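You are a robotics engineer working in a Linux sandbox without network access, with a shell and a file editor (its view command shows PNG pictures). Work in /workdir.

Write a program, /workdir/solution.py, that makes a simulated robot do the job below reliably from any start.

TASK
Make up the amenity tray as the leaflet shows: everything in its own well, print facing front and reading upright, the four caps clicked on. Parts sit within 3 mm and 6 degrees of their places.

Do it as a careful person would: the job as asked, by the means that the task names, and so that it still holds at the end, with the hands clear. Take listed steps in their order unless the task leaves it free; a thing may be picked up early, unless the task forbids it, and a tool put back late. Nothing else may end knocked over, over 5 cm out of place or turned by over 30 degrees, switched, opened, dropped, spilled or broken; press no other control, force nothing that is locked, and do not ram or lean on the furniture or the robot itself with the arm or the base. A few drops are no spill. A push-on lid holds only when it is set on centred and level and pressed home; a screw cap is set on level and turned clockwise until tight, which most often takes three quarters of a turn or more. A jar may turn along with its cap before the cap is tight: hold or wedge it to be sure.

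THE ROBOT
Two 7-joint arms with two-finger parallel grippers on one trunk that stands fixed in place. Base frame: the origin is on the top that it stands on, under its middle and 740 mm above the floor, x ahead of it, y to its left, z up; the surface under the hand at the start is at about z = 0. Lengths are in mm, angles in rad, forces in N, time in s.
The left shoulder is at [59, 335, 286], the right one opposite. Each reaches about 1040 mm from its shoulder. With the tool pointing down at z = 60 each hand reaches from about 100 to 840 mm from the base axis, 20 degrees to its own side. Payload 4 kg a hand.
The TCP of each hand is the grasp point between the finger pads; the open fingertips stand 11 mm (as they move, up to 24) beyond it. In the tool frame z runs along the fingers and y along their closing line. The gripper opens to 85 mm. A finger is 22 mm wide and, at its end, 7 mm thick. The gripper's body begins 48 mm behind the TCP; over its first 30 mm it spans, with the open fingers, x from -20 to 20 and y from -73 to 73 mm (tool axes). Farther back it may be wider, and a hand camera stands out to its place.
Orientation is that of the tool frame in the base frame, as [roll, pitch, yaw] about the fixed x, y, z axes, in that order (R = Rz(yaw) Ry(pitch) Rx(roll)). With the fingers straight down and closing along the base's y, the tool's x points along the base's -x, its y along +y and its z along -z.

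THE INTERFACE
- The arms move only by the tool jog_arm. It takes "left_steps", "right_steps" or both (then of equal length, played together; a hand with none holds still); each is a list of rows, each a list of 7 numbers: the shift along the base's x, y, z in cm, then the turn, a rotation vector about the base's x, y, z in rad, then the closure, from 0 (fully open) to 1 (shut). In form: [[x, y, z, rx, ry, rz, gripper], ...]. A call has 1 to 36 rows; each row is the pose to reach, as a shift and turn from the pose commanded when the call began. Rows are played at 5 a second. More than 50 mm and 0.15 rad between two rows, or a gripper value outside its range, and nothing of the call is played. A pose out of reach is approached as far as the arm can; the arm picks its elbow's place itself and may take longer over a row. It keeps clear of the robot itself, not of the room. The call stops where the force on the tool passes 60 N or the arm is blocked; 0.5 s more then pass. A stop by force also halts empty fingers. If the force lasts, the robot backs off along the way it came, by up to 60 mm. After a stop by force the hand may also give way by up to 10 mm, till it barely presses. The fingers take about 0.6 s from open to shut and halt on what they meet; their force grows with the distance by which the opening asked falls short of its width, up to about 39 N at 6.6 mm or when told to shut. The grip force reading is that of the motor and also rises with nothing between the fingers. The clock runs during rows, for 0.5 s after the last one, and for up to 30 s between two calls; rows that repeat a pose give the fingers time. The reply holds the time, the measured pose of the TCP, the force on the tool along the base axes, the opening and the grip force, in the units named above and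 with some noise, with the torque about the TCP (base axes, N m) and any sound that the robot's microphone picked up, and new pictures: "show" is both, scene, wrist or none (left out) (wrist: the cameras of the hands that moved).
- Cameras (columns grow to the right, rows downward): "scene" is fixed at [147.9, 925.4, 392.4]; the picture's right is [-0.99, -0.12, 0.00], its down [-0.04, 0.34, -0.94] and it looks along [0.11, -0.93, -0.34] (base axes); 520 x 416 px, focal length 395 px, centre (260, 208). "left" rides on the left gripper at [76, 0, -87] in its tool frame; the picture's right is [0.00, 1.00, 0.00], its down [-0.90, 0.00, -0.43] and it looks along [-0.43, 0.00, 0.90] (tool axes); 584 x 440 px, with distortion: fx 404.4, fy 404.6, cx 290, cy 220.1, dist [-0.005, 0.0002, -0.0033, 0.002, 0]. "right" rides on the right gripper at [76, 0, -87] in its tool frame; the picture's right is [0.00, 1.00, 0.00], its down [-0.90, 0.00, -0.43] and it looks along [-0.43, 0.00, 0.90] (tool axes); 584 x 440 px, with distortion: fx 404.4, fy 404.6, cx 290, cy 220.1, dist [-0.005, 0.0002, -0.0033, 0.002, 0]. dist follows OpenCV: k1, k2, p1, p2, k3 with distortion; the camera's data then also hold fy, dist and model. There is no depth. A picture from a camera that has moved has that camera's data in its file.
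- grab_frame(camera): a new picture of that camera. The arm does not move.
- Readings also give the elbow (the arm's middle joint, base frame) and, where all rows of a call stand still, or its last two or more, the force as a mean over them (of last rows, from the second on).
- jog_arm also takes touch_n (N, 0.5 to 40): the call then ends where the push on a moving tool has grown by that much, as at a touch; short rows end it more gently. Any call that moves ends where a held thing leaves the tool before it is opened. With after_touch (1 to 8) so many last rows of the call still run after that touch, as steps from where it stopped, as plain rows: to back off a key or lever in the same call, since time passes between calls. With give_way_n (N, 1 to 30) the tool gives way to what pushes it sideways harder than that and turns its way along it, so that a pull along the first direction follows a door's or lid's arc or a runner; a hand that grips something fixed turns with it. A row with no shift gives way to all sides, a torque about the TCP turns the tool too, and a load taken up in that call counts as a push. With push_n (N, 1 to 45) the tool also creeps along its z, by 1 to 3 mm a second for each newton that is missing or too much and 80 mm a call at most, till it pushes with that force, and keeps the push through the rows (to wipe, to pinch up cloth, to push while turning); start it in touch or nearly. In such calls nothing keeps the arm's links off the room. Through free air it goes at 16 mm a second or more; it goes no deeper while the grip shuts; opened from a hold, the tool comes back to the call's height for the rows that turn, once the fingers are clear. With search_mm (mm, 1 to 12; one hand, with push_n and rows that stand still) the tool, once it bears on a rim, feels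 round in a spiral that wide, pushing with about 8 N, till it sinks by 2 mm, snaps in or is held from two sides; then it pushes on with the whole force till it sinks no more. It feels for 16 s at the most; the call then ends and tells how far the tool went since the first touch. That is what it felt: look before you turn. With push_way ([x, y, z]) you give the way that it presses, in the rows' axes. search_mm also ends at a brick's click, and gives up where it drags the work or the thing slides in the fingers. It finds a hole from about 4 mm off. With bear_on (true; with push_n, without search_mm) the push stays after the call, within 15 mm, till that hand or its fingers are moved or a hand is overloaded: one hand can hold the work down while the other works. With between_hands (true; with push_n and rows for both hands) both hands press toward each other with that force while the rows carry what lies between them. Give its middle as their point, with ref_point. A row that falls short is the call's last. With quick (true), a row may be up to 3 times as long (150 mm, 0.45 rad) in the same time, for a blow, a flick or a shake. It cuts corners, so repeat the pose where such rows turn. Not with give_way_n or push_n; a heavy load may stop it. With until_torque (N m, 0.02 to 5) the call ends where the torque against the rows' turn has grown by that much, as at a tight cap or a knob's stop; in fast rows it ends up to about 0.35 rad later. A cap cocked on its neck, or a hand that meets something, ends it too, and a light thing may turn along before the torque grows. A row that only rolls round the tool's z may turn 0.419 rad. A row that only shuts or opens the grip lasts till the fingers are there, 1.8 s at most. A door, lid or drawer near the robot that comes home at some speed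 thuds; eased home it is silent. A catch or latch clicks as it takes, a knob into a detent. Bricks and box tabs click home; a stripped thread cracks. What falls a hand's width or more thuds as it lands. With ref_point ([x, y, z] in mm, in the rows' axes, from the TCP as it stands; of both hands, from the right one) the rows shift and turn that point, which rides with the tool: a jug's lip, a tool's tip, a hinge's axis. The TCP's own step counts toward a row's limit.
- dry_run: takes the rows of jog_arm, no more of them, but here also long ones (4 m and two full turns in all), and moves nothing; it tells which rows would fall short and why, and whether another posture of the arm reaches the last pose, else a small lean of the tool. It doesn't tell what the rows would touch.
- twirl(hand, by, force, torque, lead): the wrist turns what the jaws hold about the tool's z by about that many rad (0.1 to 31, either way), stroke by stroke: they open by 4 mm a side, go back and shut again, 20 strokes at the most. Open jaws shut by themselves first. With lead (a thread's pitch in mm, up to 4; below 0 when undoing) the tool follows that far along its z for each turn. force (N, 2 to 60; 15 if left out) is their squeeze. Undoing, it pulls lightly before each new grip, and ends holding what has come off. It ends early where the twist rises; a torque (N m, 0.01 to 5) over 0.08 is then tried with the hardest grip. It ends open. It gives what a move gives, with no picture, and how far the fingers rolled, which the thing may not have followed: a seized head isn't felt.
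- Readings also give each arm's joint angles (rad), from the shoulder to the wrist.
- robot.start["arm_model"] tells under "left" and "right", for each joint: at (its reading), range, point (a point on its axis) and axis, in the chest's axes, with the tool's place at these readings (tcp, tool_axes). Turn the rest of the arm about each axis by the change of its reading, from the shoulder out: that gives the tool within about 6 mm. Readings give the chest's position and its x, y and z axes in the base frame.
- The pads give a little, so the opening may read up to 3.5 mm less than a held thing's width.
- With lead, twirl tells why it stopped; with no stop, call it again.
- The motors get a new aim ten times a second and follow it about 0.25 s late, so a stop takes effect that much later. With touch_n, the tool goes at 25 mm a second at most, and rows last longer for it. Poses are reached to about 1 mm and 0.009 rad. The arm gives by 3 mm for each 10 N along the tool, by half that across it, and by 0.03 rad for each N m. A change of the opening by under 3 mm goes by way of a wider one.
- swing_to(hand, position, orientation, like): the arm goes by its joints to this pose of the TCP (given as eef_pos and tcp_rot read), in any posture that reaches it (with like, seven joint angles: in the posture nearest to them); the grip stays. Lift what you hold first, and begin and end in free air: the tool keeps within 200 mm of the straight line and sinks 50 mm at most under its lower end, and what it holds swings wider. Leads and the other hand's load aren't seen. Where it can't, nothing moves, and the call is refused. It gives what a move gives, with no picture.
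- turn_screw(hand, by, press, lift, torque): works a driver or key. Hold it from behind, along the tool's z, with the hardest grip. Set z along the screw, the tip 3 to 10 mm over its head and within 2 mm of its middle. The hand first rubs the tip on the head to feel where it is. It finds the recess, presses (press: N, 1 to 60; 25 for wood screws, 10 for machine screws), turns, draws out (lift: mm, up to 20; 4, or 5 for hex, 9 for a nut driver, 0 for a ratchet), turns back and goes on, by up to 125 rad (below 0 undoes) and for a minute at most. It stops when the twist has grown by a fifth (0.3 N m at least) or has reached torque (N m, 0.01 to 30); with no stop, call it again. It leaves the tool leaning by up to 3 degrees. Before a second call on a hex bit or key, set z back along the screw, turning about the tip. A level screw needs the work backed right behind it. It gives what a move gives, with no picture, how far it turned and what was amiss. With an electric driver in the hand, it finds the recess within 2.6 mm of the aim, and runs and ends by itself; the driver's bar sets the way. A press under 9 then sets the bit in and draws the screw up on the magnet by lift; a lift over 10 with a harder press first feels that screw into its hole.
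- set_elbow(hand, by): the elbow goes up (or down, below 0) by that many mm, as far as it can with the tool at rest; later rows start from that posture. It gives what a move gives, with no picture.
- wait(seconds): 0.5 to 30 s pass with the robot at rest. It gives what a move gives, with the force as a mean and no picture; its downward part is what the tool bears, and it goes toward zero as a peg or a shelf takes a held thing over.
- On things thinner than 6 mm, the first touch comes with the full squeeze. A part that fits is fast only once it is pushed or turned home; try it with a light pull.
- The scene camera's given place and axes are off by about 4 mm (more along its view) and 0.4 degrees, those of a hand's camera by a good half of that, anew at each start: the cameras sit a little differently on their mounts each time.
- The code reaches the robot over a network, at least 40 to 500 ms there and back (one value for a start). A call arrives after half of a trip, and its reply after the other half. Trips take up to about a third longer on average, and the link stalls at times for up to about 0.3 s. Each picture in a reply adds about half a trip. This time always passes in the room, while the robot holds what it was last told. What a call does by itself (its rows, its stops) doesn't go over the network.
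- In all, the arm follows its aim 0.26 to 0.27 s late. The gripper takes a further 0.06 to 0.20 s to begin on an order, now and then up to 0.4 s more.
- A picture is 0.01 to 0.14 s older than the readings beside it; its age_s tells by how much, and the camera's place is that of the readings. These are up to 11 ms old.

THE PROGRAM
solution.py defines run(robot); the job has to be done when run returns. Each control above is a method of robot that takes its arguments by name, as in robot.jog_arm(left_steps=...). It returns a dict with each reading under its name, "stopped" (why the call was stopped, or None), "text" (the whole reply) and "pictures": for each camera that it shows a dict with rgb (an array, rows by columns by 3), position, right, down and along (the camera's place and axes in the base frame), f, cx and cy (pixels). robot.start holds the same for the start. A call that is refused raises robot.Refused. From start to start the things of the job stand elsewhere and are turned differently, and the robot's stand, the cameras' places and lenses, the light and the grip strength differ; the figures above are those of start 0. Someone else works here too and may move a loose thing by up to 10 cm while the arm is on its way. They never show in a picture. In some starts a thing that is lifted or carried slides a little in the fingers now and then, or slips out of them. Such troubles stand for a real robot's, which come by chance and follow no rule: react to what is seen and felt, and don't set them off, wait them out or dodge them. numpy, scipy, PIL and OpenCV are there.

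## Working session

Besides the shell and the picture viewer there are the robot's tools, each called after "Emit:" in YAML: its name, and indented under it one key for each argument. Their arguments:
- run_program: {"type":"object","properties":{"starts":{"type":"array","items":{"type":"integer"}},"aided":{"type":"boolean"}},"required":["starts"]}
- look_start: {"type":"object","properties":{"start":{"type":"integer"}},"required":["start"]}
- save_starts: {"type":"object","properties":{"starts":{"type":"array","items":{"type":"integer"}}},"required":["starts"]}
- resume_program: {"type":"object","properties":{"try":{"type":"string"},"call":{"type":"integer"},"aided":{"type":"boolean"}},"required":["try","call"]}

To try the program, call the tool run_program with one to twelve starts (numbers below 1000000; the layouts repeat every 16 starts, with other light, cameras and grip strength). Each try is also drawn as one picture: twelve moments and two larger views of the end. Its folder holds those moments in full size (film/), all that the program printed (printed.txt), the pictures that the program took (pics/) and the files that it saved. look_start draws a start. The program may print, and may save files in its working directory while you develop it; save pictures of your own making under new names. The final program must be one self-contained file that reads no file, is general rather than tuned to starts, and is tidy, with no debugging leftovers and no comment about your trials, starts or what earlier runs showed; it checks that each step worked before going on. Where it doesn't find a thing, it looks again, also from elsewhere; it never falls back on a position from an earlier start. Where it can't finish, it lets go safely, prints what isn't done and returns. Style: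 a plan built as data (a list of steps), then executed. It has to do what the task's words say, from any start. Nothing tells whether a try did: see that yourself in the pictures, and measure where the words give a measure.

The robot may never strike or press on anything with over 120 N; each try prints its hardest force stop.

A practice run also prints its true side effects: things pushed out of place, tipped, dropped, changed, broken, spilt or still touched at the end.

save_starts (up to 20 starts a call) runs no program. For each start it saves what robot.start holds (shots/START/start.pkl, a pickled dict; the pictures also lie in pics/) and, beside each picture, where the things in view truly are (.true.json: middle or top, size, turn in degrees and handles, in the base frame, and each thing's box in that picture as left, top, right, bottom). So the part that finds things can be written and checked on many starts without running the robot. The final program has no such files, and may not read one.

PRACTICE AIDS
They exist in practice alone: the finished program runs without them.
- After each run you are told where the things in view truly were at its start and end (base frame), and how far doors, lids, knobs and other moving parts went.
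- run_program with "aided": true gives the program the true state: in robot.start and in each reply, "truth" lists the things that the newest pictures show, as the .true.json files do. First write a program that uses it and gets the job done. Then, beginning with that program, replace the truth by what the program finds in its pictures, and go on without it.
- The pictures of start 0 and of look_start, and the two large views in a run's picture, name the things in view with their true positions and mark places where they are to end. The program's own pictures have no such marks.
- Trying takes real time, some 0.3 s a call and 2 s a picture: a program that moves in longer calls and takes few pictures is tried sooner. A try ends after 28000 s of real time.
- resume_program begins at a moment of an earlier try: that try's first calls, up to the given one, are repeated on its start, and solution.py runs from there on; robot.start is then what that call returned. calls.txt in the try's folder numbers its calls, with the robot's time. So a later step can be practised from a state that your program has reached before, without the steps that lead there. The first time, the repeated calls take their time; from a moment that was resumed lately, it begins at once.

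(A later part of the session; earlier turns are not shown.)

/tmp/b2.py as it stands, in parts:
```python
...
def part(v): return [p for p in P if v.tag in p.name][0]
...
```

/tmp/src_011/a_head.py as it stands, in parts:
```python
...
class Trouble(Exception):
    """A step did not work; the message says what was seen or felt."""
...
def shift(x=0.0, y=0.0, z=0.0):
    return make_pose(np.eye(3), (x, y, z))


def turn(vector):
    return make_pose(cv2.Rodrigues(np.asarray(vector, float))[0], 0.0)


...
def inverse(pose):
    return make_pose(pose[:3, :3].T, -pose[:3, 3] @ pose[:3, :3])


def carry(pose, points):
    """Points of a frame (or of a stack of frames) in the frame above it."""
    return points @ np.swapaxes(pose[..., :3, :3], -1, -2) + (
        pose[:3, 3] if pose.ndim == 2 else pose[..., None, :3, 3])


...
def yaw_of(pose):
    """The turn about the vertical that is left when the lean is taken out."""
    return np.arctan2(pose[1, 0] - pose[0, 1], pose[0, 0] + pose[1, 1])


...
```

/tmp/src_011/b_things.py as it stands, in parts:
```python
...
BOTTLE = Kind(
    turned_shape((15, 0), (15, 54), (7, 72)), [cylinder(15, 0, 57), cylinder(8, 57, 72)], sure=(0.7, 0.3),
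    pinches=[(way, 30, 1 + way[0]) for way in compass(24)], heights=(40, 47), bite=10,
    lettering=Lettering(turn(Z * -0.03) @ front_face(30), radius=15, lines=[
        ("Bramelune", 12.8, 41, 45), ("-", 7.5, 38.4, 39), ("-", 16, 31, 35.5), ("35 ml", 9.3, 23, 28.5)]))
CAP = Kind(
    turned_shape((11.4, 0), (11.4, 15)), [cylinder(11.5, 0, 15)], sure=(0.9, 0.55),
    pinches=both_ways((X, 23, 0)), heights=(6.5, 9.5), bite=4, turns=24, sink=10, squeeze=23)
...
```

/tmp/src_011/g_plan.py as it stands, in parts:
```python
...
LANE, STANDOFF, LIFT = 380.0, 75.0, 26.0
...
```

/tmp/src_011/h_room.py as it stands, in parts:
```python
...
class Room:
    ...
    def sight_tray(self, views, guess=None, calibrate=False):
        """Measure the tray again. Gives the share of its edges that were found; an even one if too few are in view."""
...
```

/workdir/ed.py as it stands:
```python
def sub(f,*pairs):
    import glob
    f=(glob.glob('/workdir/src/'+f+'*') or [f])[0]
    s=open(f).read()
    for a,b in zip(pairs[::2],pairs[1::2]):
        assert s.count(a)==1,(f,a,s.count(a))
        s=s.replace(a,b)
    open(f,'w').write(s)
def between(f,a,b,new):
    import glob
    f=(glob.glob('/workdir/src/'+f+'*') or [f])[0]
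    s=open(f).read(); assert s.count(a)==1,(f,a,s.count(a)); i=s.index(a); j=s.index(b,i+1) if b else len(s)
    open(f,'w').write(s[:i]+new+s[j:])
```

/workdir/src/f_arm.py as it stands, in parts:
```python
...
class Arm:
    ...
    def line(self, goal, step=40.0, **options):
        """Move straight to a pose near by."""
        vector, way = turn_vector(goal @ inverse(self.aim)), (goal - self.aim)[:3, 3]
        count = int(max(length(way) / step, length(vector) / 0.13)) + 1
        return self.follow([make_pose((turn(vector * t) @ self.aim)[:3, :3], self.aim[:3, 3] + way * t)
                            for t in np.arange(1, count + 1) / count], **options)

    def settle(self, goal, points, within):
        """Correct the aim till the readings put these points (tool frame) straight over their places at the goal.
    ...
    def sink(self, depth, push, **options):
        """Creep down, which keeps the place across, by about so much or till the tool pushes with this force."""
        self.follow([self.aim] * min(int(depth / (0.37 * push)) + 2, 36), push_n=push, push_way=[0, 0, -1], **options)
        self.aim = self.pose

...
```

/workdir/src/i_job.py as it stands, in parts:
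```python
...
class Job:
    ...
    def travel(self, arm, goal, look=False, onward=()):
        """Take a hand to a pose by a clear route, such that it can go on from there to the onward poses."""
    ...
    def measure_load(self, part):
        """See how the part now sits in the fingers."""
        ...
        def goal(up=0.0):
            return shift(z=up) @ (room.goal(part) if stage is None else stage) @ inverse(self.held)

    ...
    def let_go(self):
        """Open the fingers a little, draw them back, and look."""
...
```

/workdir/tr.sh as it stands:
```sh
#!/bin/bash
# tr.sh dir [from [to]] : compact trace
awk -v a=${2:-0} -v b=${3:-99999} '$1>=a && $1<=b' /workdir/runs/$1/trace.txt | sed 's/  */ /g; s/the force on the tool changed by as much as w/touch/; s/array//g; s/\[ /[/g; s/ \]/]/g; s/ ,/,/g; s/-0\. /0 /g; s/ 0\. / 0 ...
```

```bash
cd /workdir && cat dev_common.py dev_job.py dev_drop.py dev_photo.py off.py; cat sim.py; cat e8.py
```

```text
import pickle, time
np.set_printoptions(suppress=True, precision=2, linewidth=200)
class Spy:
    """dev wrapper: keeps the truth and all pictures"""
    def __init__(s, robot):
        s.robot=robot; s.Refused=robot.Refused; s.start=robot.start; s.n=0; s.log=[]; s.truth={}; s.tag=''; s.note(robot.start)
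    def note(s,r):
        if r.get('truth') and r.get('pictures'):
            s.last_truth=r['truth']
            for n in {t['name'] for t in r['truth']}: s.truth[n]=[t for t in r['truth'] if t['name']==n]
        if r.get('pictures'):
            s.log.append(dict(r,call=s.n,tag=s.tag,pictures={k:dict(v,rgb=cv2.imencode('.png',np.asarray(v['rgb']))[1]) for k,v in r['pictures'].items()}))
    def __getattr__(s,k):
        def f(**kw):
            r=getattr(s.robot,k)(**kw); s.n+=1; s.text=r.get('text',''); s.note(r); return r
        return f
    def save(s): pickle.dump(s.log,open('log.pkl','wb'))
def true_pose(t): return standing(t['centre'][0],t['centre'][1],np.radians(t['yaw']),t['foot_top_z'][0])
def extra(r): return {k:v for k,v in r.items() if not any(w in k for w in('left_','right_','chest','text','truth','pictures','joints allow')) and v is not None}
def six(P): return np.r_[P[:3,3],np.degrees(turn_vector(P))]

# ---- dev tracing
_T={}
def note(*a):
    _T['f'].write('%4d %3d '%(_T['spy'].n,len(_T['spy'].log)-2)+' '.join(('%.2f'%x if isinstance(x,(float,np.floating)) else str(x)) for x in a)+'\n'); _T['f'].flush()
_print=print
def print(*a): note('PRINT',*a)
def truth_of(part,pose):
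    tr=[t for t in getattr(_T['spy'],'last_truth',[]) if ('black cap' if part.kind is CAP else 'glass' if part.kind is GLASS else part.name) in t['name']]
    if not tr or pose is None: return ''
    m=carry(pose,part.kind.shape.middle); t=min(tr,key=lambda t:length(np.array(t['centre'])-m))
    return 'TRUE-EST %s yaw %.1f tilt %s'%(np.round(np.array(t['centre'])-m,1),np.degrees(wrap(np.radians(t['yaw'])-yaw_of(pose))),t['tilt'])
def hook(owner,name,post=None,pre=None):
    f=owner[name] if isinstance(owner,dict) else getattr(owner,name)
    def g(*a,**k):
        s=pre(*a,**k) if pre else None
        r=f(*a,**k)
        if post: post(r,s,*a,**k)
        return r
    if isinstance(owner,dict): owner[name]=g
    else: setattr(owner,name,g)
G=globals()
def _do(j,p,*a): _T['part']=p; _T['spy'].tag=p.name; note('=====',p.name,'t=%s'%j.arm.reply['clock'])
hook(Job,'do',pre=_do)
def _view(r,s,v,arm):
    j=_T.get('job'); _T['spy'].log[-1].update(fix=arm.lens_fix,cast=arm.colour_cast,poses={p.name:p.pose for p in j.plan},placed=[p.name for p in j.plan if p.placed],tray=j.room.tray,held=j.held,in_hand=j.room.in_hand and j.room.in_hand.name,fixtures=[(s.pose,s.half,s.radius) for s in j.room.fixtures+j.room.card_block],table=j.room.table)
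hook(View,'__init__',_view)
hook(Job,'__init__',lambda r,s,j,*a:_T.update(job=j))
hook(Job,'survey',lambda r,s,j:note('survey',[six(a.lens_fix) for a in j.arms],six(j.room.tray)[[0,1,5]],'missing',[p.name for p in j.plan if p.pose is None]))
hook(G,'sighting',lambda r,s,v,p,g,*a,**k:p is _T.get('part') and (r[1]>.9 and (p.pose is None or length((r[0]-p.pose)[:3,3])>5) or a[1:]) and note('  sight%s'%(a[1:] or [''])[0],six(r[0]),'moved',six(inverse(g)@r[0])[[0,1,5]],'mark',r[1],'sup',_T['sup'],truth_of(p,r[0])))
hook(G,'fit_resting',lambda r,s,v,p,g,so,sl:sl==1.5 and note('  sight1.5 moved',six(inverse(g)@r[0])[[0,1,5]],'mark 0.00 sup',r[1],truth_of(p,r[0])))
hook(G,'fit_part',lambda r,s,*a,**k:_T.update(sup=r[1]))
hook(G,'read_print',lambda r,s,v,p,*a:note('  print',six(inverse(p.pose)@r[0])[3:],r[1],truth_of(p,r[0])))
hook(G,'fit_tray',lambda r,s,v,t,*a,**k:note('  tray',six(inverse(t)@r[0])[[0,1,5]],r[1]))
hook(G,'choose_hold',lambda r,s,a,p,*b,**kw:note('  hold',r and (r.arm.side,r.width,six(p.pose@r.first@DOWN).round(),six(r.target@r.last@DOWN).round())))
hook(Job,'measure_load',lambda r,s,j,p:note('  load',six(inverse(s)@j.held),'sup',_T['sup'],'w',j.view.opening,truth_of(p,j.view.tool@j.held)),lambda j,p:j.held)
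def _fol(r,s,arm,poses,**o):
    j=_T['job']; p=j.room.in_hand
    if r or 'push_n' in o or arm.reply.get('heard'):
        note('  move',{k:v for k,v in o.items() if k!='push_way'},six(inverse(j.room.goal(p))@arm.pose@j.held) if p else six(arm.pose@DOWN),'w',arm.read('width'),(r or '').split('): ')[-1][:45],arm.reply.get('heard') or '')
hook(Arm,'follow',_fol)
hook(Arm,'unwind',lambda r,s,a:note('  UNWIND',s,a.read('joint angles'),a.reply['stopped']),lambda a:a.read('joint angles'))
hook(Arm,'could_follow',lambda r,s,a,*b:r or note('  dry no',a.read('joint angles'),_T['spy'].text[-200:].replace('\n',' ')))
hook(Job,'check',pre=lambda j,p:note('  check'))
_run=run
def run(robot):
    robot=Spy(robot); _T.update(spy=robot,f=open('trace.txt','w'))
    try: _run(robot)
    except Exception as e:
        import traceback; note('CRASH',traceback.format_exc()); _print('CRASH',repr(e)[:80])
    finally: robot.save()

# ---- dev only: let things fall in mid-carry, to gather pictures of fallen parts
_rng=np.random.default_rng()
_T['drop']=False; _T['dropped']=set()
def _sd(j,p,stage=None):
    if stage is None and p.name not in _T['dropped']:
        _T['dropped'].add(p.name); _T['drop']=_rng.random()<DROP_CHANCE(p)
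hook(Job,'set_down',pre=_sd)
def _jog(s,**kw):
    f=Spy.__getattr__(s,'jog_arm'); key=[k for k in kw if k.endswith('_steps')][0]; rows=kw[key]
    if not _T['drop'] or len(rows)<9: return f(**kw)
    _T['drop']=False; k=int(_rng.integers(1,len(rows)-5)); g=rows[0][6]; w=_T['job'].arm.read('width')
    f(**{key:rows[:k]+[r[:6]+[max(1-(w+12)/85,0)] for r in rows[k:k+2]]})
    r=f(**{key:[[0,0,0,0,0,0,1-(w+12)/85],[0,0,3,0,0,0,1-(w+12)/85],[0,0,3,0,0,0,g],[0,0,3,0,0,0,g]]}); r['stopped']='DEV DROP row %d of %d'%(k,len(rows)); return r
Spy.jog_arm=_jog
DROP_CHANCE=lambda p: 0.6 if p.kind in (CAP,CARD,DISH,BOX) else 0.3 if p.kind is BOTTLE else 0.45
_search=Job.search
def _s(j,p):
    if not p.has_fallen: return _search(j,p)
    _T['spy'].tag='drop '+p.name; j.room.in_hand=None; c=p.last_place; note('DROP at',c)
    j.room.parts=[q for q in j.room.parts if q is not p]
    j.look_at(c,0.,400)
    known=[q.middle for q in j.room.parts if q.pose is not None and q.kind is p.kind]
    tr=[t for t in _T['spy'].last_truth if ('black cap' if p.kind is CAP else 'glass' if p.kind is GLASS else p.name) in t['name'] and all(length(m-t['centre'])>8 for m in known)]
    t=None
    if tr: t=min(tr,key=lambda t:length(np.array(t['centre'])-c)); note('LANDED',t); c=np.array(t['centre'])
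    if c[2]>0:
        for h in (0,2.1,-2.1): j.look_at(c,h,290)
    if t: j.room.fixtures=j.room.fixtures+[cylinder(p.kind.shape.size.max()/2 if t['tilt']>3 and p.kind is not KIT else p.kind.shape.size[1]/2,0,t['foot_top_z'][1],*c[:2])]
    raise KeyError
Job.search=_s
_d=Job.do
def _do2(j,p):
    if p not in j.room.parts: return
    try: _d(j,p)
    except KeyError as e: note('SKIP',repr(e))
Job.do=_do2
Room.named=lambda r,n: next((p for p in _T['job'].plan if p.name==n),None)
ATTEMPTS=4
import sys,glob,time
sys.path.insert(0,"/workdir")
from logs import *
from mont import mont
for f in sorted(glob.glob('/workdir/src/*.py'))+['/workdir/dev_common.py']: exec(compile(open(f).read(),f,'exec'))
class R: pass
def views_of(d):
    log=load(d); R.start=log[0]; arms={s:Arm(R,s) for s in SHOULDERS}; vs=[]
    for r in log[1:]:
        a=arms[list(r['pictures'])[0]]; a.reply=r; v=View(a); v.r=r; v.tag=r['tag']; v.truth=r.get('truth'); v.d=d; vs.append(v)
    for a in arms.values():
        a.colour_cast=colour_cast([v for v in vs if v.arm is a][:5])
        for v in vs:
            if v.arm is a and 'fix' in v.r: a.lens_fix=v.r['fix']
        if not any('fix' in v.r for v in vs): fit_tray([v for v in vs if v.arm is a and v.tag in('calib','')],true_pose(log[0]['truth'][0]),[],True)
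    return vs
def draw(im,v,shape,pose,col=(0,0,255),S=1,o=(0,0)):
    for q in v.project(carry(pose,shape.edges(carry(inverse(pose),v.eye))[0])):
        q=(q-o+.5)*S-.5
        if 0<=q[0]<im.shape[1]-1 and 0<=q[1]<im.shape[0]-1: im[int(q[1]+.5),int(q[0]+.5)]=col
def tname(p): return 'black cap' if p.kind is CAP else 'glass' if p.kind is GLASS else p.name
def job_views(d,idx=None):
    log=pickle.load(open(d+'/log.pkl','rb')); R.start=log[0]; vs={}
    for i,r in enumerate(log[1:]):
        if idx is not None and not (idx(r) if callable(idx) else i in idx): continue
        for p in r['pictures'].values(): p['rgb']=cv2.imdecode(p['rgb'],1)
        side=list(r['pictures'])[0]; a=Arm(R,side); a.reply=r
        last=[q for q in log[1:] if side in q['pictures'] and 'fix' in q][-1]; a.lens_fix=last['fix']; a.colour_cast=last['cast']
        v=View(a); v.r=r; v.tag=r['tag']; v.truth=r.get('truth') or []; v.d=d; v.i=i; vs[i]=v
        k=r if r.get('table') is not None else next((q for q in log[i+1:] if q.get('table') is not None),last)
        room=v.room=Room(make_plan()); room.tray=k['tray']; room.table=k['table']; room.fixtures=[Solid(*s) for s in k['fixtures']]
        for p in room.parts: p.pose=k['poses'].get(p.name); p.placed=p.name in k['placed']
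        room.in_hand=room.named(k['in_hand']); v.held=k['held']
    return vs
def tru(v,p):
    return [true_pose(t) for t in v.truth if tname(p) in t['name']]
def crop(v,p,poses,R=80,S=3,c=None):
    c=v.project(carry(poses[0],p.kind.shape.middle) if c is None else c); o=np.clip(c.astype(int)-R,0,v.size-2*R)
    im=cv2.resize(img(v.r)[o[1]:o[1]+2*R,o[0]:o[0]+2*R],None,fx=S,fy=S,interpolation=cv2.INTER_CUBIC)
    for pose,col in zip(poses,[(255,0,0),(0,255,0),(0,255,255),(255,0,255)]):
        for q in v.project(carry(pose,p.kind.shape.edges(carry(inverse(pose),v.eye))[0])): cv2.circle(im,tuple(np.round((q-o+.5)*S-.5).astype(int)),1,col,-1)
    cv2.putText(im,'%s %d'%(v.d[5:],v.i),(3,14),0,.5,(0,255,255),1)
    return im
"""planning-only harness: perfect arms, perfect vision"""
exec(open('off.py').read())
import collections
ROOMS=pickle.load(open('rooms.pkl','rb'))
class Fake:
    class Refused(Exception): pass
    def __init__(s): s.state={}; s.rows=0; s.w={'left':85,'right':85}; s.roll={'left':2.,'right':2.}; s.P={k:standing(330,np.sign(v[1])*600,np.sign(v[1])*1.9,330)@DOWN for k,v in SHOULDERS.items()}; s.start=s.reply()
    def reply(s,stopped=None):
        r=dict(stopped=stopped,text='',heard='snap')
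        for k,P in s.P.items(): r.update({k+'_eef_pos':P[:3,3],k+'_tcp_rot':Rotation.from_matrix(P[:3,:3]).as_euler('xyz'),k+'_width':s.w[k],k+'_joint angles':[0]*6+[s.roll[k]]})
        return r
    def dry_run(s,**k): return s.reply()
    def swing_to(s,hand,**k): s.swings=getattr(s,'swings',0)+1; a=[a for a in s.job.arms if a.side==hand][0]; s.P[hand]=a.rest; s.roll[hand]=2; LOG.append('SWING'); return s.reply()
    def jog_arm(s,**k):
        side='left' if 'left_steps' in k else 'right'; P0=s.P[side]; a=[a for a in s.job.arms if a.side==side][0]; last=P0
        for row in k[side+'_steps']:
            P=make_pose((turn(row[3:6])@P0)[:3,:3],P0[:3,3]+np.array(row[:3])*10); s.rows+=1
            if length((P-last)[:3,3])>50 or angle_between(P,last)>.15: LOG.append('REFUSED %.1f %.3f'%(length((P-last)[:3,3]),angle_between(P,last)))
            s.roll[side]+=wrap(a.posture(P)[2]-s.roll[side]); last=P
        if k.get('touch_n')==3: P=shift(z=4)@P
        s.P[side]=P; s.w[side]=max(85*(1-row[6]),s.hw if side==s.hs else 0)
        return s.reply('touch' if k.get('touch_n')==3 else None)
class View:
    def __init__(s,arm): s.eye=carry(arm.pose,CAMERA)
def _sp(room,v):
    for p in room.parts: p.in_view=True
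Room.sight_parts=_sp; Room.sight_tray=lambda *a,**k:1; Job.measure_load=lambda *a:None
def sighting(v,p,pose,*a): return pose,1.5
def read_print(v,p,*a): return p.pose,0.8
def _read(j,p):
    if p.kind.shape.round and lean_of(p.pose)>.5: return
    p.print_seen=j.look_at_print(p) or not p.kind.shape.round
    if not p.print_seen: LOG.append(p.name+' unreadable')
Job.read=_read
def _check(j,p):
    p.pose,p.placed=j.room.goal(p),True
    if p.kind.lettering and not faces_eye(p,p.pose,j.view.eye) and not j.look_at_print(p): LOG.append(p.name+' uncheckable')
Job.check=_check
_pk=Job.pick
def _pick(j,p,h): j.arm.robot.hw=h.width; j.arm.robot.hs=h.arm.side; LEAN.append(max(lean_of(p.pose@h.first@DOWN),lean_of(h.target@h.last@DOWN))); _pk(j,p,h)
Job.pick=_pick
_ph=Job.plan_hold
def _plan(j,p):
    t=time.time(); h,g=_ph(j,p)
    if not g: LOG.append('%s at %s up %s -> stage %s up %s %s leans %d %d (%.0fs)'%(p.name,p.middle[:2].round(),p.pose[2,:3].round(1),carry(h.target,p.kind.shape.middle)[:2].round(),h.target[2,:3].round(),h.arm.side,np.degrees(lean_of(p.pose@h.first@DOWN)),np.degrees(lean_of(h.target@h.last@DOWN)),time.time()-t))
    return h,g
Job.plan_hold=_plan
_print=print
def print(*a): LOG.append(' '.join(map(str,a)))
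def make(k,rng=None):
    d=ROOMS[k]; f=Fake(); f.hw=0; f.hs=''; j=f.job=Job(f,make_plan()); r=j.room
    r.tray,r.table,r.fixtures,r.card_block=d['tray'],d['table'],[Solid(*s) for s in d['fixtures']],[Solid(*s) for s in d['block']]
    for p in r.parts: p.pose=d['poses'][p.name]
    for p in r.parts:
        if rng is None or p.kind is CARD: continue
        for i in range(50):
            m=rng.random()<.3
            P=shift(*rng.uniform(-70,70,2)*m)@p.pose@turn(Z*(rng.uniform(-4,4) if m or p.kind.shape.round else np.pi*rng.integers(2)))
            if clearance(carry(P,p.kind.shape.points),0,r.solids(p))>(15 if m else 0) and r.on_table(P[:3,3],40): p.pose=P; break
    for p in r.parts: p.last_place=p.middle
    return j
if __name__=='__main__' and sys.argv[0].endswith('sim.py'):
    for seed in map(int,sys.argv[1].split(',')):
        for k in sys.argv[2:] or ROOMS:
            LOG=[]; LEAN=[]; t=time.time(); j=make(k,np.random.default_rng(seed))
            for p in j.plan:
                try: j.do(p)
                except (Trouble,RuntimeError) as e: LOG.append('FAIL %s %r'%(p.middle.round(),e)); j.room.in_hand=None; p.pose,p.placed=j.room.goal(p),True
            _print(seed,k,'%.0fs'%(time.time()-t),'rows',j.arm.robot.rows,'leans',''.join(str(int(round(l/.2618))) for l in LEAN),dict(collections.Counter(LOG)),flush=True)
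def _run(robot):
    plan=make_plan(); j=Job(robot,plan); j.survey(); room=j.room; rng=np.random.default_rng(); L=[]
    for name,wid in (('welcome card',3),('cotton pads box',20),('shower cap box',52),('white dental kit',24)):
      p=room.named(name); _T['part']=p; G0=p.kind.grasps; note('=====',name)
      try:
        p.kind.__dict__['grasps']=[g for g in G0 if g[1]==wid]
        for k in range(3):
            try:
                if p.pose is None: j.search(p)
                j.read(p); hold,ok=j.plan_hold(p); j.pick(p,hold); break
            except Trouble as e: note('T',e); j.recover(p)
        p.kind.__dict__['grasps']=G0; a=j.arm
        goal=lambda up=0: shift(z=up)@room.goal(p)@inverse(j.held)
        j.travel(a,goal(LIFT),look=True); j.measure_load(p); p.pose=a.pose@j.held; room.sight_tray([j.view])
        def tr():
            j.picture(); return [t for t in robot.last_truth if name in t['name']][0]
        h=lambda: round((a.pose@j.held-room.goal(p))[2,3],1)
        for k in range(18):
            mode=('s8','s3','rub')[k%3]; off=rng.uniform(-1.3,1.3,2); Gq=shift(*off)@goal()
            foot=carry(j.held,p.kind.shape.vertices[:4]); n0=robot.n
            a.line(shift(z=19)@a.aim); a.line(shift(z=18)@Gq); a.settle(shift(z=18)@Gq,foot,.45); n0=robot.n-n0
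            m0=(carry(a.pose,foot)-carry(Gq,foot)).mean(0)[:2]; t0=a.reply['clock']
            a.sink(20,6,touch_n=2.5); h1=h(); st=a.reply['stopped']; m1=(carry(a.pose,foot)-carry(Gq,foot)).mean(0)[:2]; t1=a.reply['clock']
            if h1<4: mode='-'
            elif mode=='rub':
                u,v=np.cross(Gq[:3,1],Z),Gq[:3,1]; A=a.aim
                for x in (0,1.1,-1.1):
                    a.follow([shift(*(u*x+v*y+Z*(a.aim-A)[2,3]))@A for y in (0,.6,1.2,1.8,1.2,.6,0,-.6,-1.2,-1.8,-1,0,0,0)],push_n=2.5,push_way=[0,0,-1]); a.aim=a.pose
                    if h()<h1-2.5: a.sink(12,6); break
            else: a.sink(0,int(mode[1]),search_mm=3)
            h2=h(); t2=a.reply['clock']; t=tr()
            note('TRIAL',name,mode,(off@Gq[:2,:2]).round(1),'n',n0,m0.round(1),m1.round(1),'h',h1,h2,bool(st),'dt',t1-t0,t2-t1,'tilt',t['tilt'],'z',t['centre'][2]-carry(room.goal(p),p.kind.shape.middle)[2],'w',a.read('width'))
            if not a.grips_something: break
            if t['tilt']>=3 or abs(t['centre'][2]-carry(a.pose@j.held,p.kind.shape.middle)[2])>2.5:
                if t['tilt']>=3 and h2>3: break
                w=a.opening; a.grip(a.read('width')+4); a.line(goal()); a.settle(goal(),foot,.5); a.grip(w)
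        j.let_go(); p.pose=room.goal(p); p.placed=True
      except Trouble as e: note('T',e); j.recover(p)
```

```bash
cd /workdir && cp -r src /tmp/src_016 && cat > /tmp/e.py <<'EOF'
import sys; sys.path.insert(0,'/workdir')
from ed import *
between('i_','# Where else a part is tried','ATTEMPTS','')
between('i_','        for _ in range(3):\n            self.travel(arm, goal(LIFT)','    def let_go','''        for allowance in (3.0, 3.0, 3.0, part.kind.sink - 3):
            self.travel(arm, goal(LIFT), look=True, onward=[goal()])
            self.confirm_load()
            self.measure_load(part)
            part.pose = arm.pose @ self.held
            if stage is None and room.sight_tray([self.view]) < 0.3:
                raise Trouble("the tray is not where it was")
            if self.lower(part, goal(), allowance, click=part.kind is CAP and stage is None):
                part.pose = goal() @ self.held
                part.last_place = part.middle
                return self.let_go()
            arm.line(shift(z=LIFT - (arm.aim - goal())[2, 3]) @ arm.aim, step=10)
        raise Trouble("it does not go in")

    def confirm_load(self):
        if not self.arm.grips_something:
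            raise Trouble("it has left the fingers")

    def lower(self, part, goal, allowance, click):
        """Go down to the first touch, feel for the way in if it bears on a rim, and click a cap on."""
        arm, depth = self.arm, part.kind.sink

        def height():
            return (arm.pose @ self.held - goal @ self.held)[2, 3]

        corners = carry(self.held, part.kind.shape.vertices)
        levels = carry(goal, corners)[:, 2]
        arm.heard = ""
        arm.line(shift(z=depth + 6) @ goal)
        arm.settle(shift(z=depth + 6) @ goal, corners[levels < levels.min() + 1], 0.45)
        arm.sink(depth + 12, 6, touch_n=2.5)
        allowance = max(allowance, height() - 0.8 * depth)
        if height() > allowance:
            self.confirm_load()
            arm.sink(0, 3, search_mm=3)  # a harder push would tip the part in the fingers
            if part.kind is BOTTLE and height() < allowance:
                arm.line(arm.pose @ self.held @ turn(Z * yaw_of(goal @ inverse(arm.pose))) @ inverse(self.held))
        for push in (28, 40):
            self.confirm_load()
            if click and height() < allowance + 2 and "snap" not in arm.heard:
                arm.sink(2 * push, push)
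        return "snap" in arm.heard if click else height() < allowance

''')
EOF
python3 /tmp/e.py && ./tr.sh 012_start16 | grep -A7 "===== cap" | head -40; ./tr.sh 012_start26 | grep -A12 "===== cotton"
```

```text
 150 47 ===== cap of the shampoo t=285.3
 150 47 hold ('left', 23, ([429., 227., 27., 0., 0., 30.]), ([374., 137., 95., 0., 0., 55.]))
 152 48 sight3.0 [429.1 226.79 0 0 0 0.] moved [-0.4 0.14 0.] mark 1.11 sup 1.00 TRUE-EST [0.9 0.2 0.5] yaw 87.0 tilt 0
 155 49 sight1.5 moved [-0.54 0.27 0.] mark 0.00 sup 0.99 TRUE-EST [1.4 -0.1 0.5] yaw 87.0 tilt 0
 159 50 load [-0.15 -0.06 0.11 -0.61 -0.6 -0.] sup 0.90 w 22.90 TRUE-EST [0.5 0.2 0.1] yaw -168.7 tilt 1
 159 50 tray [0.05 -0.31 -0.02] 0.91
 162 50 move {'touch_n': 3} [0.12 0.6 0.5 0.07 0.02 0.07] w 22.90 touch 
 163 50 move {'push_n': 28} [0.9 0.7 -5.6 0.18 0.31 0.19] w 22.90 snap
--
 166 51 ===== cap of the conditioner t=314.6
 166 51 hold ('left', 23, ([366., 386., 27., 0., 0., 60.]), ([380., 91., 95., 0., 0., 70.]))
 168 52 sight3.0 [365.74 385.62 0 0 0 0.] moved [-0.5 -0.29 0.] mark 1.11 sup 1.00 TRUE-EST [-132.7 -46.6 0.5] yaw 91.0 tilt 0
 172 53 sight1.5 moved [0.01 -0.12 0.] mark 0.00 sup 0.94 TRUE-EST [-132.8 -46.5 0.5] yaw 91.0 tilt 0
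 176 54 load [-0.2 -0.28 -0.25 -0.23 -0.41 -0.] sup 0.58 w 22.90 TRUE-EST [-6.3 44.7 -26.5] yaw -163.8 tilt 0
 176 54 tray [-0.29 -0.12 -0.] 0.94
 180 54 move {'touch_n': 3} [0.01 0.01 7.15 -0.03 0.01 0.08] w 22.90 touch 
 181 54 move {'push_n': 8, 'search_mm': 3} [0.49 0.56 -0.55 -0.18 0.09 -0.03] w 22.90 it sank and bears again, or is held from two snap
--
 184 55 ===== cap of the bath gel t=343.6
 184 55 hold ('left', 23, ([240., 333., 28., 35., -15., 131.]), ([383., 36., 96., 18., -26., 68.]))
 186 56 sight3.0 [232.64 339.63 0 0 0 0.] moved [-0.49 -0.44 0.] mark 1.11 sup 1.00 TRUE-EST [0.4 -0.6 0.5] yaw 91.0 tilt 0
 186 56 sight [241.18 274.81 0 0 0 0.] moved [0.2 0.15 0.] mark 1.11 sup 1.00 TRUE-EST [0.8 0.2 0.5] yaw 89.0 tilt 0
 189 57 sight1.5 moved [0.24 -0.21 0.] mark 0.00 sup 0.89 TRUE-EST [0.1 -0.4 0.5] yaw 91.0 tilt 0
 193 58 load [0.07 -0.22 -0.16 -0.48 -0.84 0.01] sup 0.95 w 22.30 TRUE-EST [0.2 -0.1 0.7] yaw 106.6 tilt 0
 193 58 tray [-0.36 -0.35 -0.01] 0.95
 197 58 move {'touch_n': 3} [0.87 -0.18 0.62 -0.07 0.04 -0.17] w 22.30 touch 
--
 201 59 ===== cap of the body lotion t=375.3
 201 59 hold ('left', 23, ([246., 273., 27., 22., -3., 164.]), ([391., -5., 95., 9., -13., 71.]))
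 203 60 sight3.0 [241.85 274.62 0 0 0 0.] moved [0.67 -0.2 0.] mark 1.11 sup 1.00 TRUE-EST [0.2 0.4 0.5] yaw 89.0 tilt 0
 208 61 sight1.5 moved [0.01 0.11 0.] mark 0.00 sup 1.00 TRUE-EST [0.1 0.3 0.5] yaw 89.0 tilt 0
 212 62 load [-0.17 -0.16 -0.38 0.04 0.07 -0.] sup 0.62 w 22.10 TRUE-EST [0.4 0.3 1.] yaw 74.9 tilt 1
 212 62 tray [0.2 -0.08 -0.09] 0.96
 215 62 move {'touch_n': 3} [0.72 1.05 0.41 0.08 -0.03 -0.06] w 22.10 touch 
 216 62 move {'push_n': 28} [2.22 1.24 -3.07 0.26 0.06 -0.03] w 22.10 snap
 432 104 ===== cotton pads box t=947.6
 434 105 sight3.0 [639.82 -532.45 0 0 0 -87.2] moved [-0.69 -0.78 -0.18] mark 1.61 sup 1.00 TRUE-EST [1.2 0.5 0.] yaw -0.8 tilt 0
 434 105 print [0. 0 0.] 0.57 TRUE-EST [1.2 0.5 0.] yaw -0.8 tilt 0
 434 105 hold None
 434 105 PRINT cotton pads box: no hand can get at it
 434 105 hold None
 434 105 PRINT cotton pads box: no hand can get at it
 434 105 hold None
 434 105 PRINT cotton pads box: no hand can get at it
 434 105 hold None
 434 105 PRINT cotton pads box: no hand can get at it
 434 105 hold None
 434 105 PRINT cotton pads box: no hand can get at it
```

```bash
cd /workdir && for d in runs/012_* runs/011_*; do ./tr.sh $(basename $d) | awk '/===== cap/{c=1;next} /=====/{c=0} c && /move/' | sed 's/.*move //; s/the force.*//' ; done | awk '{print}' | sed "s/'//g" | head -90 | cut -c1-110 | paste - - | cut -c1-200
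```

```text
 152 48 sight3.0 [429.1 226.79 0 0 0 0.] moved [-0.4 0.14 0.] mark 1.11 sup 1.00 TRUE-EST [0.9 0.2 0.5] yaw 87	 155 49 sight1.5 moved [-0.54 0.27 0.] mark 0.00 sup 0.99 TRUE-EST [1.4 -0.1 0.5] yaw 87.
{touch_n: 3} [0.12 0.6 0.5 0.07 0.02 0.07] w 22.90 touch 	{push_n: 28} [0.9 0.7 -5.6 0.18 0.31 0.19] w 22.90 snap
{} [373.1 134.9 154.1 0.55 -1.26 54.81] w 29.70 the arm fell short 	 166 51 sight1.0 [372.78 136.41 68. 0 0 -80.26] moved [0.43 -0.76 0.] mark 1.11 sup 1.00 TRUE-EST [1.2 -0.4 -0
 168 52 sight3.0 [365.74 385.62 0 0 0 0.] moved [-0.5 -0.29 0.] mark 1.11 sup 1.00 TRUE-EST [-132.7 -46.6 0.5]	 172 53 sight1.5 moved [0.01 -0.12 0.] mark 0.00 sup 0.94 TRUE-EST [-132.8 -46.5 0.5] yaw
{touch_n: 3} [0.01 0.01 7.15 -0.03 0.01 0.08] w 22.90 touch 	{push_n: 8, search_mm: 3} [0.49 0.56 -0.55 -0.18 0.09 -0.03] w 22.90 it sank and bears again, or is held from 
 184 55 sight1.0 [380.64 91.4 68. 0 0 -80.25] moved [-0.37 0.23 0.] mark 1.00 sup 0.90 TRUE-EST [-6.6 44.6 -0.	 186 56 sight3.0 [232.64 339.63 0 0 0 0.] moved [-0.49 -0.44 0.] mark 1.11 sup 1.00 TRUE-
 186 56 sight [241.18 274.81 0 0 0 0.] moved [0.2 0.15 0.] mark 1.11 sup 1.00 TRUE-EST [0.8 0.2 0.5] yaw 89.0 	 189 57 sight1.5 moved [0.24 -0.21 0.] mark 0.00 sup 0.89 TRUE-EST [0.1 -0.4 0.5] yaw 91.
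{touch_n: 3} [0.87 -0.18 0.62 -0.07 0.04 -0.17] w 22.30 touch 	{push_n: 28} [1.17 0.1 -5.86 0.47 0.46 -0.15] w 22.30 snap
{} [365.2 -1.7 142.3 18.89 -27.1 67.28] w 29.10 the arm fell short 	 201 59 sight1.0 [385.82 44.44 68. 0 0 -80.73] moved [0.78 -0.72 0.] mark 1.08 sup 0.98 TRUE-EST [1.2 0.6 -0.5
 203 60 sight3.0 [241.85 274.62 0 0 0 0.] moved [0.67 -0.2 0.] mark 1.11 sup 1.00 TRUE-EST [0.2 0.4 0.5] yaw 8	 208 61 sight1.5 moved [0.01 0.11 0.] mark 0.00 sup 1.00 TRUE-EST [0.1 0.3 0.5] yaw 89.0 
{touch_n: 3} [0.72 1.05 0.41 0.08 -0.03 -0.06] w 22.10 touch 	{push_n: 28} [2.22 1.24 -3.07 0.26 0.06 -0.03] w 22.10 snap
{} [385.8 -24.2 150.9 9.24 -12.78 70.62] w 29.00 the arm fell short 	 219 63 sight1.0 [393.24 -0.53 68. 0 0 -78.76] moved [0.62 -0.11 0.] mark 0.98 sup 0.88 TRUE-EST [0.8 0.5 -0.5
 149 47 sight3.0 [316.61 328.1 0 0 0 0.] moved [-0.09 1.82 0.] mark 1.11 sup 1.00 TRUE-EST [-58.6 -115.1 0.5] 	 149 47 sight [257.18 212.28 0 0 0 0.] moved [-0.42 0.54 0.] mark 1.11 sup 1.00 TRUE-EST 
 149 47 sight [268.04 323.38 0 0 0 0.] moved [-0.49 0.45 0.] mark 1.11 sup 1.00 TRUE-EST [-10. -110.4 0.5] yaw	 154 48 sight1.5 moved [0.23 0.13 0.] mark 0.00 sup 1.00 TRUE-EST [-58.8 -115.2 0.5] yaw 
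{touch_n: 3} [0.33 -0.65 -0.29 -0.14 -0.18 -0.07] w 23.00 touch 	{push_n: 28} [0.48 1.18 -7.33 0.42 0.14 -0.] w 23.00 snap
{} [402.3 101.5 150.2 4.77 -14.41 37.95] w 30.00 the arm fell short 	 165 50 sight1.0 [421.16 115.78 68. 0 0 -96.89] moved [0.78 -0.36 0.] mark 1.11 sup 1.00 TRUE-EST [43.8 182.2 
 167 51 sight3.0 [464.08 297.3 0 0 0 0.] moved [-0.35 0.32 0.] mark 1.11 sup 1.00 TRUE-EST [0.9 0.7 0.5] yaw 1	 171 52 sight1.5 moved [-0.02 -0.03 0.] mark 0.00 sup 0.90 TRUE-EST [0.9 0.7 0.5] yaw 116
{touch_n: 3} [0.7 -0.35 1.06 -0.06 0.09 0.27] w 22.40 touch 	{push_n: 28} [1.06 0.87 -4.13 0.27 0.29 0.15] w 22.00 snap
{} [414.6 66.4 152.3 0.77 -0.81 52.29] w 29.50 the arm fell short 	 185 54 sight1.0 [417.12 70.87 68. 0 0 -97.86] moved [0.06 -0.07 0.] mark 1.00 sup 0.90 TRUE-EST [0.9 0.1 -0.5
 187 55 sight3.0 [268.24 323.06 0 0 0 0.] moved [0.19 -0.31 0.] mark 1.11 sup 1.00 TRUE-EST [-10.2 -110.1 0.5]	 187 55 sight [257.47 212.25 0 0 0 0.] moved [-0.14 0.21 0.] mark 1.11 sup 1.00 TRUE-EST 
{touch_n: 5} [273.3 325.1 25.2 -23.32 0.3 -178.39] w 39.40 touch 	 193 56 sight1.5 moved [0.21 -0.04 0.] mark 0.00 sup 1.00 TRUE-EST [-10.4 -110. 0.5] yaw 88.0 tilt 0
{touch_n: 3} [-2.16 1.15 -1.11 -0.12 0.2 -0.05] w 22.60 touch 	{push_n: 28} [-1.52 1.72 -7.57 0.27 0.44 0.] w 22.20 snap
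{} [397.7 5.6 150.5 6.94 -13.82 53.68] w 29.10 the arm fell short 	 207 58 sight1.0 [409.75 24.47 68. 0 0 -95.9] moved [-0.03 -0.96 0.] mark 1.11 sup 1.00 TRUE-EST [8.2 46.5 -0.
 211 59 sight3.0 [259.37 212.64 0 0 0 0.] moved [1.91 0.39 0.] mark 1.06 sup 0.95 TRUE-EST [-1.4 0.4 0.5] yaw 	 216 60 sight1.5 moved [0.17 0.05 0.] mark 0.00 sup 0.95 TRUE-EST [-1.5 0.3 0.5] yaw 88.0
{touch_n: 3} [-0.06 -0.48 1.28 0.13 0.14 0.09] w 22.70 touch 	{push_n: 28} [-2.83 0.14 -5.42 -0.02 0.3 0.2] w 22.70 snap
{} [-2.74 0.67 -3.62 0.01 0.41 0.2] w 29.40 pop	{} [404.3 -20. 151. -0.76 -0.56 -111.59] w 29.40 the arm fell short 
 230 62 sight1.0 [405.59 -19.85 68. 0 0 -96.8] moved [0.17 0.15 0.] mark 1.11 sup 1.00 TRUE-EST [-1.6 0.8 0.5]	 154 48 sight3.0 [396.75 349.37 0 0 0 0.] moved [1.79 0.81 0.] mark 1.09 sup 0.98 TRUE-ES
 158 49 sight1.5 moved [-0.35 -0.13 0.] mark 0.00 sup 0.92 TRUE-EST [-116.4 -52.2 0.5] yaw 111.0 tilt 0	{touch_n: 3} [0.76 0.64 2.49 0.03 -0.1 -0.18] w 22.40 touch 
{push_n: 28} [0.72 1.25 -2.41 0.27 -0.02 -0.3] w 22.00 snap	{} [377.9 69.8 154.9 0.24 -1.43 45.18] w 29.30 the arm fell short 
 171 51 sight1.0 [379.1 71.08 68. 0 0 -89.59] moved [0.08 0.78 0.] mark 1.11 sup 1.00 TRUE-EST [-135.1 90.9 -6	 173 52 sight3.0 [280.42 297.94 0 0 0 0.] moved [-0.51 0.05 0.] mark 1.11 sup 1.00 TRUE-E
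 173 52 sight [202.57 380.28 0 0 0 0.] moved [0.18 0.7 0.] mark 1.11 sup 1.00 TRUE-EST [77.4 -83.3 0.5] yaw 11	 173 52 sight [244.12 162.82 0 0 0 0.] moved [-4.6 -16.09 0.] mark 1.11 sup 1.00 TRUE-EST
 177 53 sight1.5 moved [0.08 0.08 0.] mark 0.00 sup 1.00 TRUE-EST [-0.5 -1. 0.5] yaw 111.0 tilt 0	{touch_n: 3} [0.93 -0.5 1.19 -0.22 -0.09 -0.06] w 22.80 touch 
{push_n: 28} [1.4 0.85 -5.17 0.1 0.15 0.04] w 22.80 snap	{} [360.1 7.3 148.6 5.81 -14.56 43.93] w 29.80 the arm fell short 
 188 55 sight1.0 [378.74 23.69 68. 0 0 -90.58] moved [1. 0.11 0.] mark 1.09 sup 0.99 TRUE-EST [-0.7 -0.7 -0.5]	 190 56 sight3.0 [202.17 380.56 0 0 0 0.] moved [-0.41 0.29 0.] mark 1.11 sup 1.00 TRUE-E
 194 57 sight1.5 moved [0.48 0.08 0.] mark 0.00 sup 0.93 TRUE-EST [41.3 -218.6 0.5] yaw -35.0 tilt 0	{touch_n: 3} [1.26 0.14 1.33 -0.02 0.12 0.16] w 22.80 touch 
{push_n: 28} [1.7 1.21 -3.39 0.43 0.39 0.41] w 22.80 snap	{} [353.3 -65.8 140.8 16.52 -28.17 58.17] w 29.50 the arm fell short 
 205 59 sight1.0 [378.15 -22.68 68. 0 0 -90.52] moved [1.19 -0.47 0.] mark 1.11 sup 1.00 TRUE-EST [0.8 45.7 -0	 209 60 sight3.0 [243.19 161.51 0 0 0 0.] moved [-0.93 -1.32 0.] mark 1.06 sup 0.95 TRUE-
 213 61 sight1.5 moved [0.04 0.33 0.] mark 0.00 sup 0.95 TRUE-EST [0.8 0.2 0.5] yaw -35.0 tilt 0	{touch_n: 3} [-1.24 0.16 0.44 0.1 0.25 0.18] w 22.40 touch 
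{push_n: 28} [-3.44 1.82 -2.06 0.59 0.3 0.29] w 21.80 snap	{} [377. -66.7 154.8 0.27 -0.34 -104.08] w 29.00 the arm fell short 
 227 63 sight1.0 [377.68 -67.99 68. 0 0 -89.24] moved [-0.37 0.16 0.] mark 1.08 sup 0.97 TRUE-EST [0.3 0 -0.5]	 161 49 sight3.0 [368.49 261.17 0 0 0 0.] moved [0.42 0.43 0.] mark 1.11 sup 1.00 TRUE-ES
 161 49 sight [380.41 339.41 0 0 0 0.] moved [-0.27 0.7 0.] mark 1.11 sup 1.00 TRUE-EST [-0.4 1.6 0.5] yaw -77	 165 50 sight1.5 moved [0.23 0.07 0.] mark 0.00 sup 0.97 TRUE-EST [-0.7 0.8 0.5] yaw -83.
{touch_n: 3} [0.65 0.22 -0.4 -0.17 0.05 0.02] w 22.80 touch 	{push_n: 28} [-3.12 -0.49 -2.4 -0.38 0.41 0.13] w 22.60 snap
{} [247.2 -243.5 149.2 -0.12 -0.41 146.37] w 29.00 the arm fell short 	 176 52 sight1.0 [245.01 -245.3 68. 0 0 101.29] moved [0.21 0.58 0.] mark 1.11 sup 1.00 TRUE-EST [-1. 1.3 -0.5
 178 53 sight3.0 [380.58 339.67 0 0 0 0.] moved [0.18 0.26 0.] mark 1.11 sup 1.00 TRUE-EST [-0.6 1.3 0.5] yaw 	 178 53 sight [245.02 346.17 0 0 0 0.] moved [0.5 0.32 0.] mark 1.11 sup 1.00 TRUE-EST [1
 182 54 sight1.5 moved [1.13 1.37 0.] mark 0.00 sup 0.06 TRUE-EST [58.3 45. 0.5] yaw -85.0 tilt 0	 187 56 sight3.0 [380.58 339.59 0 0 0 0.] moved [0 -0.08 0.] mark 0.00 sup 0.00 TRUE-EST [59.4 46.4 0.
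```

```bash
cd /workdir && grep -l " pop" runs/*/trace.txt; grep -c " pop" runs/01[0-6]*/trace.txt | grep -v ":0"; ls runs/012_start17; ./tr.sh 012_start17 215 240 | cut -c1-150; ./tr.sh 012_start17 | grep -A30 "===== body lotion" | tail -22 | cut -c1-150
```

```text
runs/011_start11/trace.txt
runs/011_start3/trace.txt
runs/012_start17/trace.txt
runs/012_start29/trace.txt
runs/011_start11/trace.txt:1
runs/011_start3/trace.txt:1
runs/012_start17/trace.txt:1
runs/012_start29/trace.txt:2
calls.txt
film
film.png
log.pkl
pics
printed.txt
solution.py
trace.txt
 216 60 sight1.5 moved [0.17 0.05 0.] mark 0.00 sup 0.95 TRUE-EST [-1.5 0.3 0.5] yaw 88.0 tilt 0
 220 61 load [0.06 0.14 0.38 0.18 0.66 -0.] sup 0.36 w 22.70 TRUE-EST [-0.1 -0.1 -0.7] yaw 177.8 tilt 0
 220 61 tray [0.2 0.34 -0.02] 0.96
 226 61 move {'touch_n': 3} [-0.06 -0.48 1.28 0.13 0.14 0.09] w 22.70 touch 
 227 61 move {'push_n': 28} [-2.83 0.14 -5.42 -0.02 0.3 0.2] w 22.70 snap
 228 61 move {} [-2.74 0.67 -3.62 0.01 0.41 0.2] w 29.40 pop
 229 61 move {} [404.3 -20. 151. -0.76 -0.56 -111.59] w 29.40 the arm fell short 
 230 62 check
 230 62 tray [0.08 -0.22 -0.01] 0.97
 230 62 sight1.0 [405.59 -19.85 68. 0 0 -96.8] moved [0.17 0.15 0.] mark 1.11 sup 1.00 TRUE-EST [-1.6 0.8 0.5] yaw 170.8 tilt 0
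 230 62 ===== welcome card t=452.9
 232 63 sight3.0 [496.09 -150.22 3. 0 0 -88.73] moved [-0.29 0.42 1.14] mark 1.71 sup 0.94 TRUE-EST [-1.1 0.2 0.] yaw -1.3 tilt 0
 232 63 print [0. 0 0.] 0.88 TRUE-EST [-1.1 0.2 0.] yaw -1.3 tilt 0
 232 63 hold ('right', 3, ([496., -150., 67., 0., 0., 91.]), ([407., -73., 70., 0., 0., 82.]))
 235 64 sight3.0 [495.84 -150.45 3. 0 0 -90.41] moved [0.23 -0.25 -1.68] mark 1.82 sup 1.00 TRUE-EST [-0.8 0.5 0.] yaw 0.4 tilt 0
 239 65 sight1.5 moved [-0.01 0.03 0.23] mark 0.00 sup 0.95 TRUE-EST [-0.9 0.4 0.] yaw 0.2 tilt 0
 146 46 print [0. 0 1.] 0.84 TRUE-EST [0.6 0.4 0.] yaw -1.2 tilt 0
 146 46 ===== cap of the shampoo t=299.6
 146 46 hold ('left', 23, ([321., 329., 27., -20., -5., -149.]), ([418., 114., 95., 5., -14., 38.]))
 149 47 sight3.0 [316.61 328.1 0 0 0 0.] moved [-0.09 1.82 0.] mark 1.11 sup 1.00 TRUE-EST [-58.6 -115.1 0.5] yaw 88.0 tilt 0
 149 47 sight [257.18 212.28 0 0 0 0.] moved [-0.42 0.54 0.] mark 1.11 sup 1.00 TRUE-EST [0.8 0.7 0.5] yaw 88.0 tilt 0
 149 47 sight [268.04 323.38 0 0 0 0.] moved [-0.49 0.45 0.] mark 1.11 sup 1.00 TRUE-EST [-10. -110.4 0.5] yaw 88.0 tilt 0
 154 48 sight1.5 moved [0.23 0.13 0.] mark 0.00 sup 1.00 TRUE-EST [-58.8 -115.2 0.5] yaw 88.0 tilt 0
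 158 49 load [-0.14 -0.08 -1.06 0.03 0.04 0.] sup 1.00 w 23.00 TRUE-EST [44.3 180.8 -91.] yaw -147.6 tilt 0
 158 49 tray [0. 0.09 -0.08] 0.88
 161 49 move {'touch_n': 3} [0.33 -0.65 -0.29 -0.14 -0.18 -0.07] w 23.00 touch 
 162 49 move {'push_n': 28} [0.48 1.18 -7.33 0.42 0.14 -0.] w 23.00 snap
 164 49 move {} [402.3 101.5 150.2 4.77 -14.41 37.95] w 30.00 the arm fell short 
 165 50 check
 165 50 tray [0.12 -0.67 -0.03] 0.92
 165 50 sight1.0 [421.16 115.78 68. 0 0 -96.89] moved [0.78 -0.36 0.] mark 1.11 sup 1.00 TRUE-EST [43.8 182.2 -67.5] yaw -147.1 tilt 0
--
 851 264 ===== body lotion t=1816.4
 851 264 check
 851 264 tray [0.01 0 -0.] 0.86
 851 264 sight1.0 [404.07 -19.04 6. 0 0 -97.78] moved [-0.67 0.03 0.] mark 1.35 sup 0.94 TRUE-EST [0.9 1. 0.] yaw -0.2 tilt 0
 851 264 print [0. 0 -1.] 0.81 TRUE-EST [0.9 1. 0.] yaw 0.8 tilt 0
 853 264 PRINT Not done: welcome card.
```

```bash
cd /workdir && for r in 011_start11 011_start3 012_start29; do ./tr.sh $r | grep -B2 " pop" | cut -c1-130; done; cat runs/012_start29/printed.txt | head; grep -h -o -E "(thud|click|crack|snap|pop|[a-z]+)$" runs/01[0-6]*/trace.txt | sort | uniq -c | sort -rn | head -12; sed -n 226,229p runs/012_start17/calls.txt | cut -c1-400
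```

```text
 227 63 move {'touch_n': 3} [-0.26 -0.19 1.5 0.15 0.2 -0.22] w 22.50 touch 
 228 63 move {'push_n': 28} [-1.52 1.34 -5. 0.47 0.29 -0.1] w 22.60 snap
 229 63 move {} [-1.82 1.53 -3.4 0.47 0.29 0.01] w 29.60 pop
 224 65 move {'touch_n': 3} [0.53 -0.41 0.44 -0.04 0.12 0.22] w 22.20 touch 
 225 65 move {'push_n': 28} [-2.86 -0.1 -5.55 -0.08 0.73 0.17] w 22.20 snap
 226 65 move {} [-1.93 -0.09 -4.85 -0.08 0.73 0.17] w 29.00 pop
 174 51 move {'touch_n': 3} [0.5 -0.91 0.68 -0.18 -0.05 -0.28] w 22.70 touch 
 175 51 move {'push_n': 28} [0.91 0.15 -4.32 0.23 -0.22 0.11] w 22.70 snap
 176 51 move {} [0.79 -0.24 -3.12 0.23 -0.22 0.11] w 29.90 pop
--
 212 59 move {'touch_n': 3} [-0.9 -1.56 1.57 -0.14 -0.06 -0.27] w 22.50 touch 
 213 59 move {'push_n': 28} [0.64 0.23 -4.63 0.3 -0.12 -0.27] w 22.40 snap
 214 59 move {} [0.34 0.53 -3.23 0.3 -0.12 -0.27] w 29.40 pop
    313 check
    141 one
     54 snap
     50 seen
     24 it
     18 run
     16 mm
     12 was
     10 way
      9 box
      6 g
      5 pop
226 445.1 s jog_arm
227 447.4 s jog_arm
228 449.8 s jog_arm
229 451.3 s jog_arm
```

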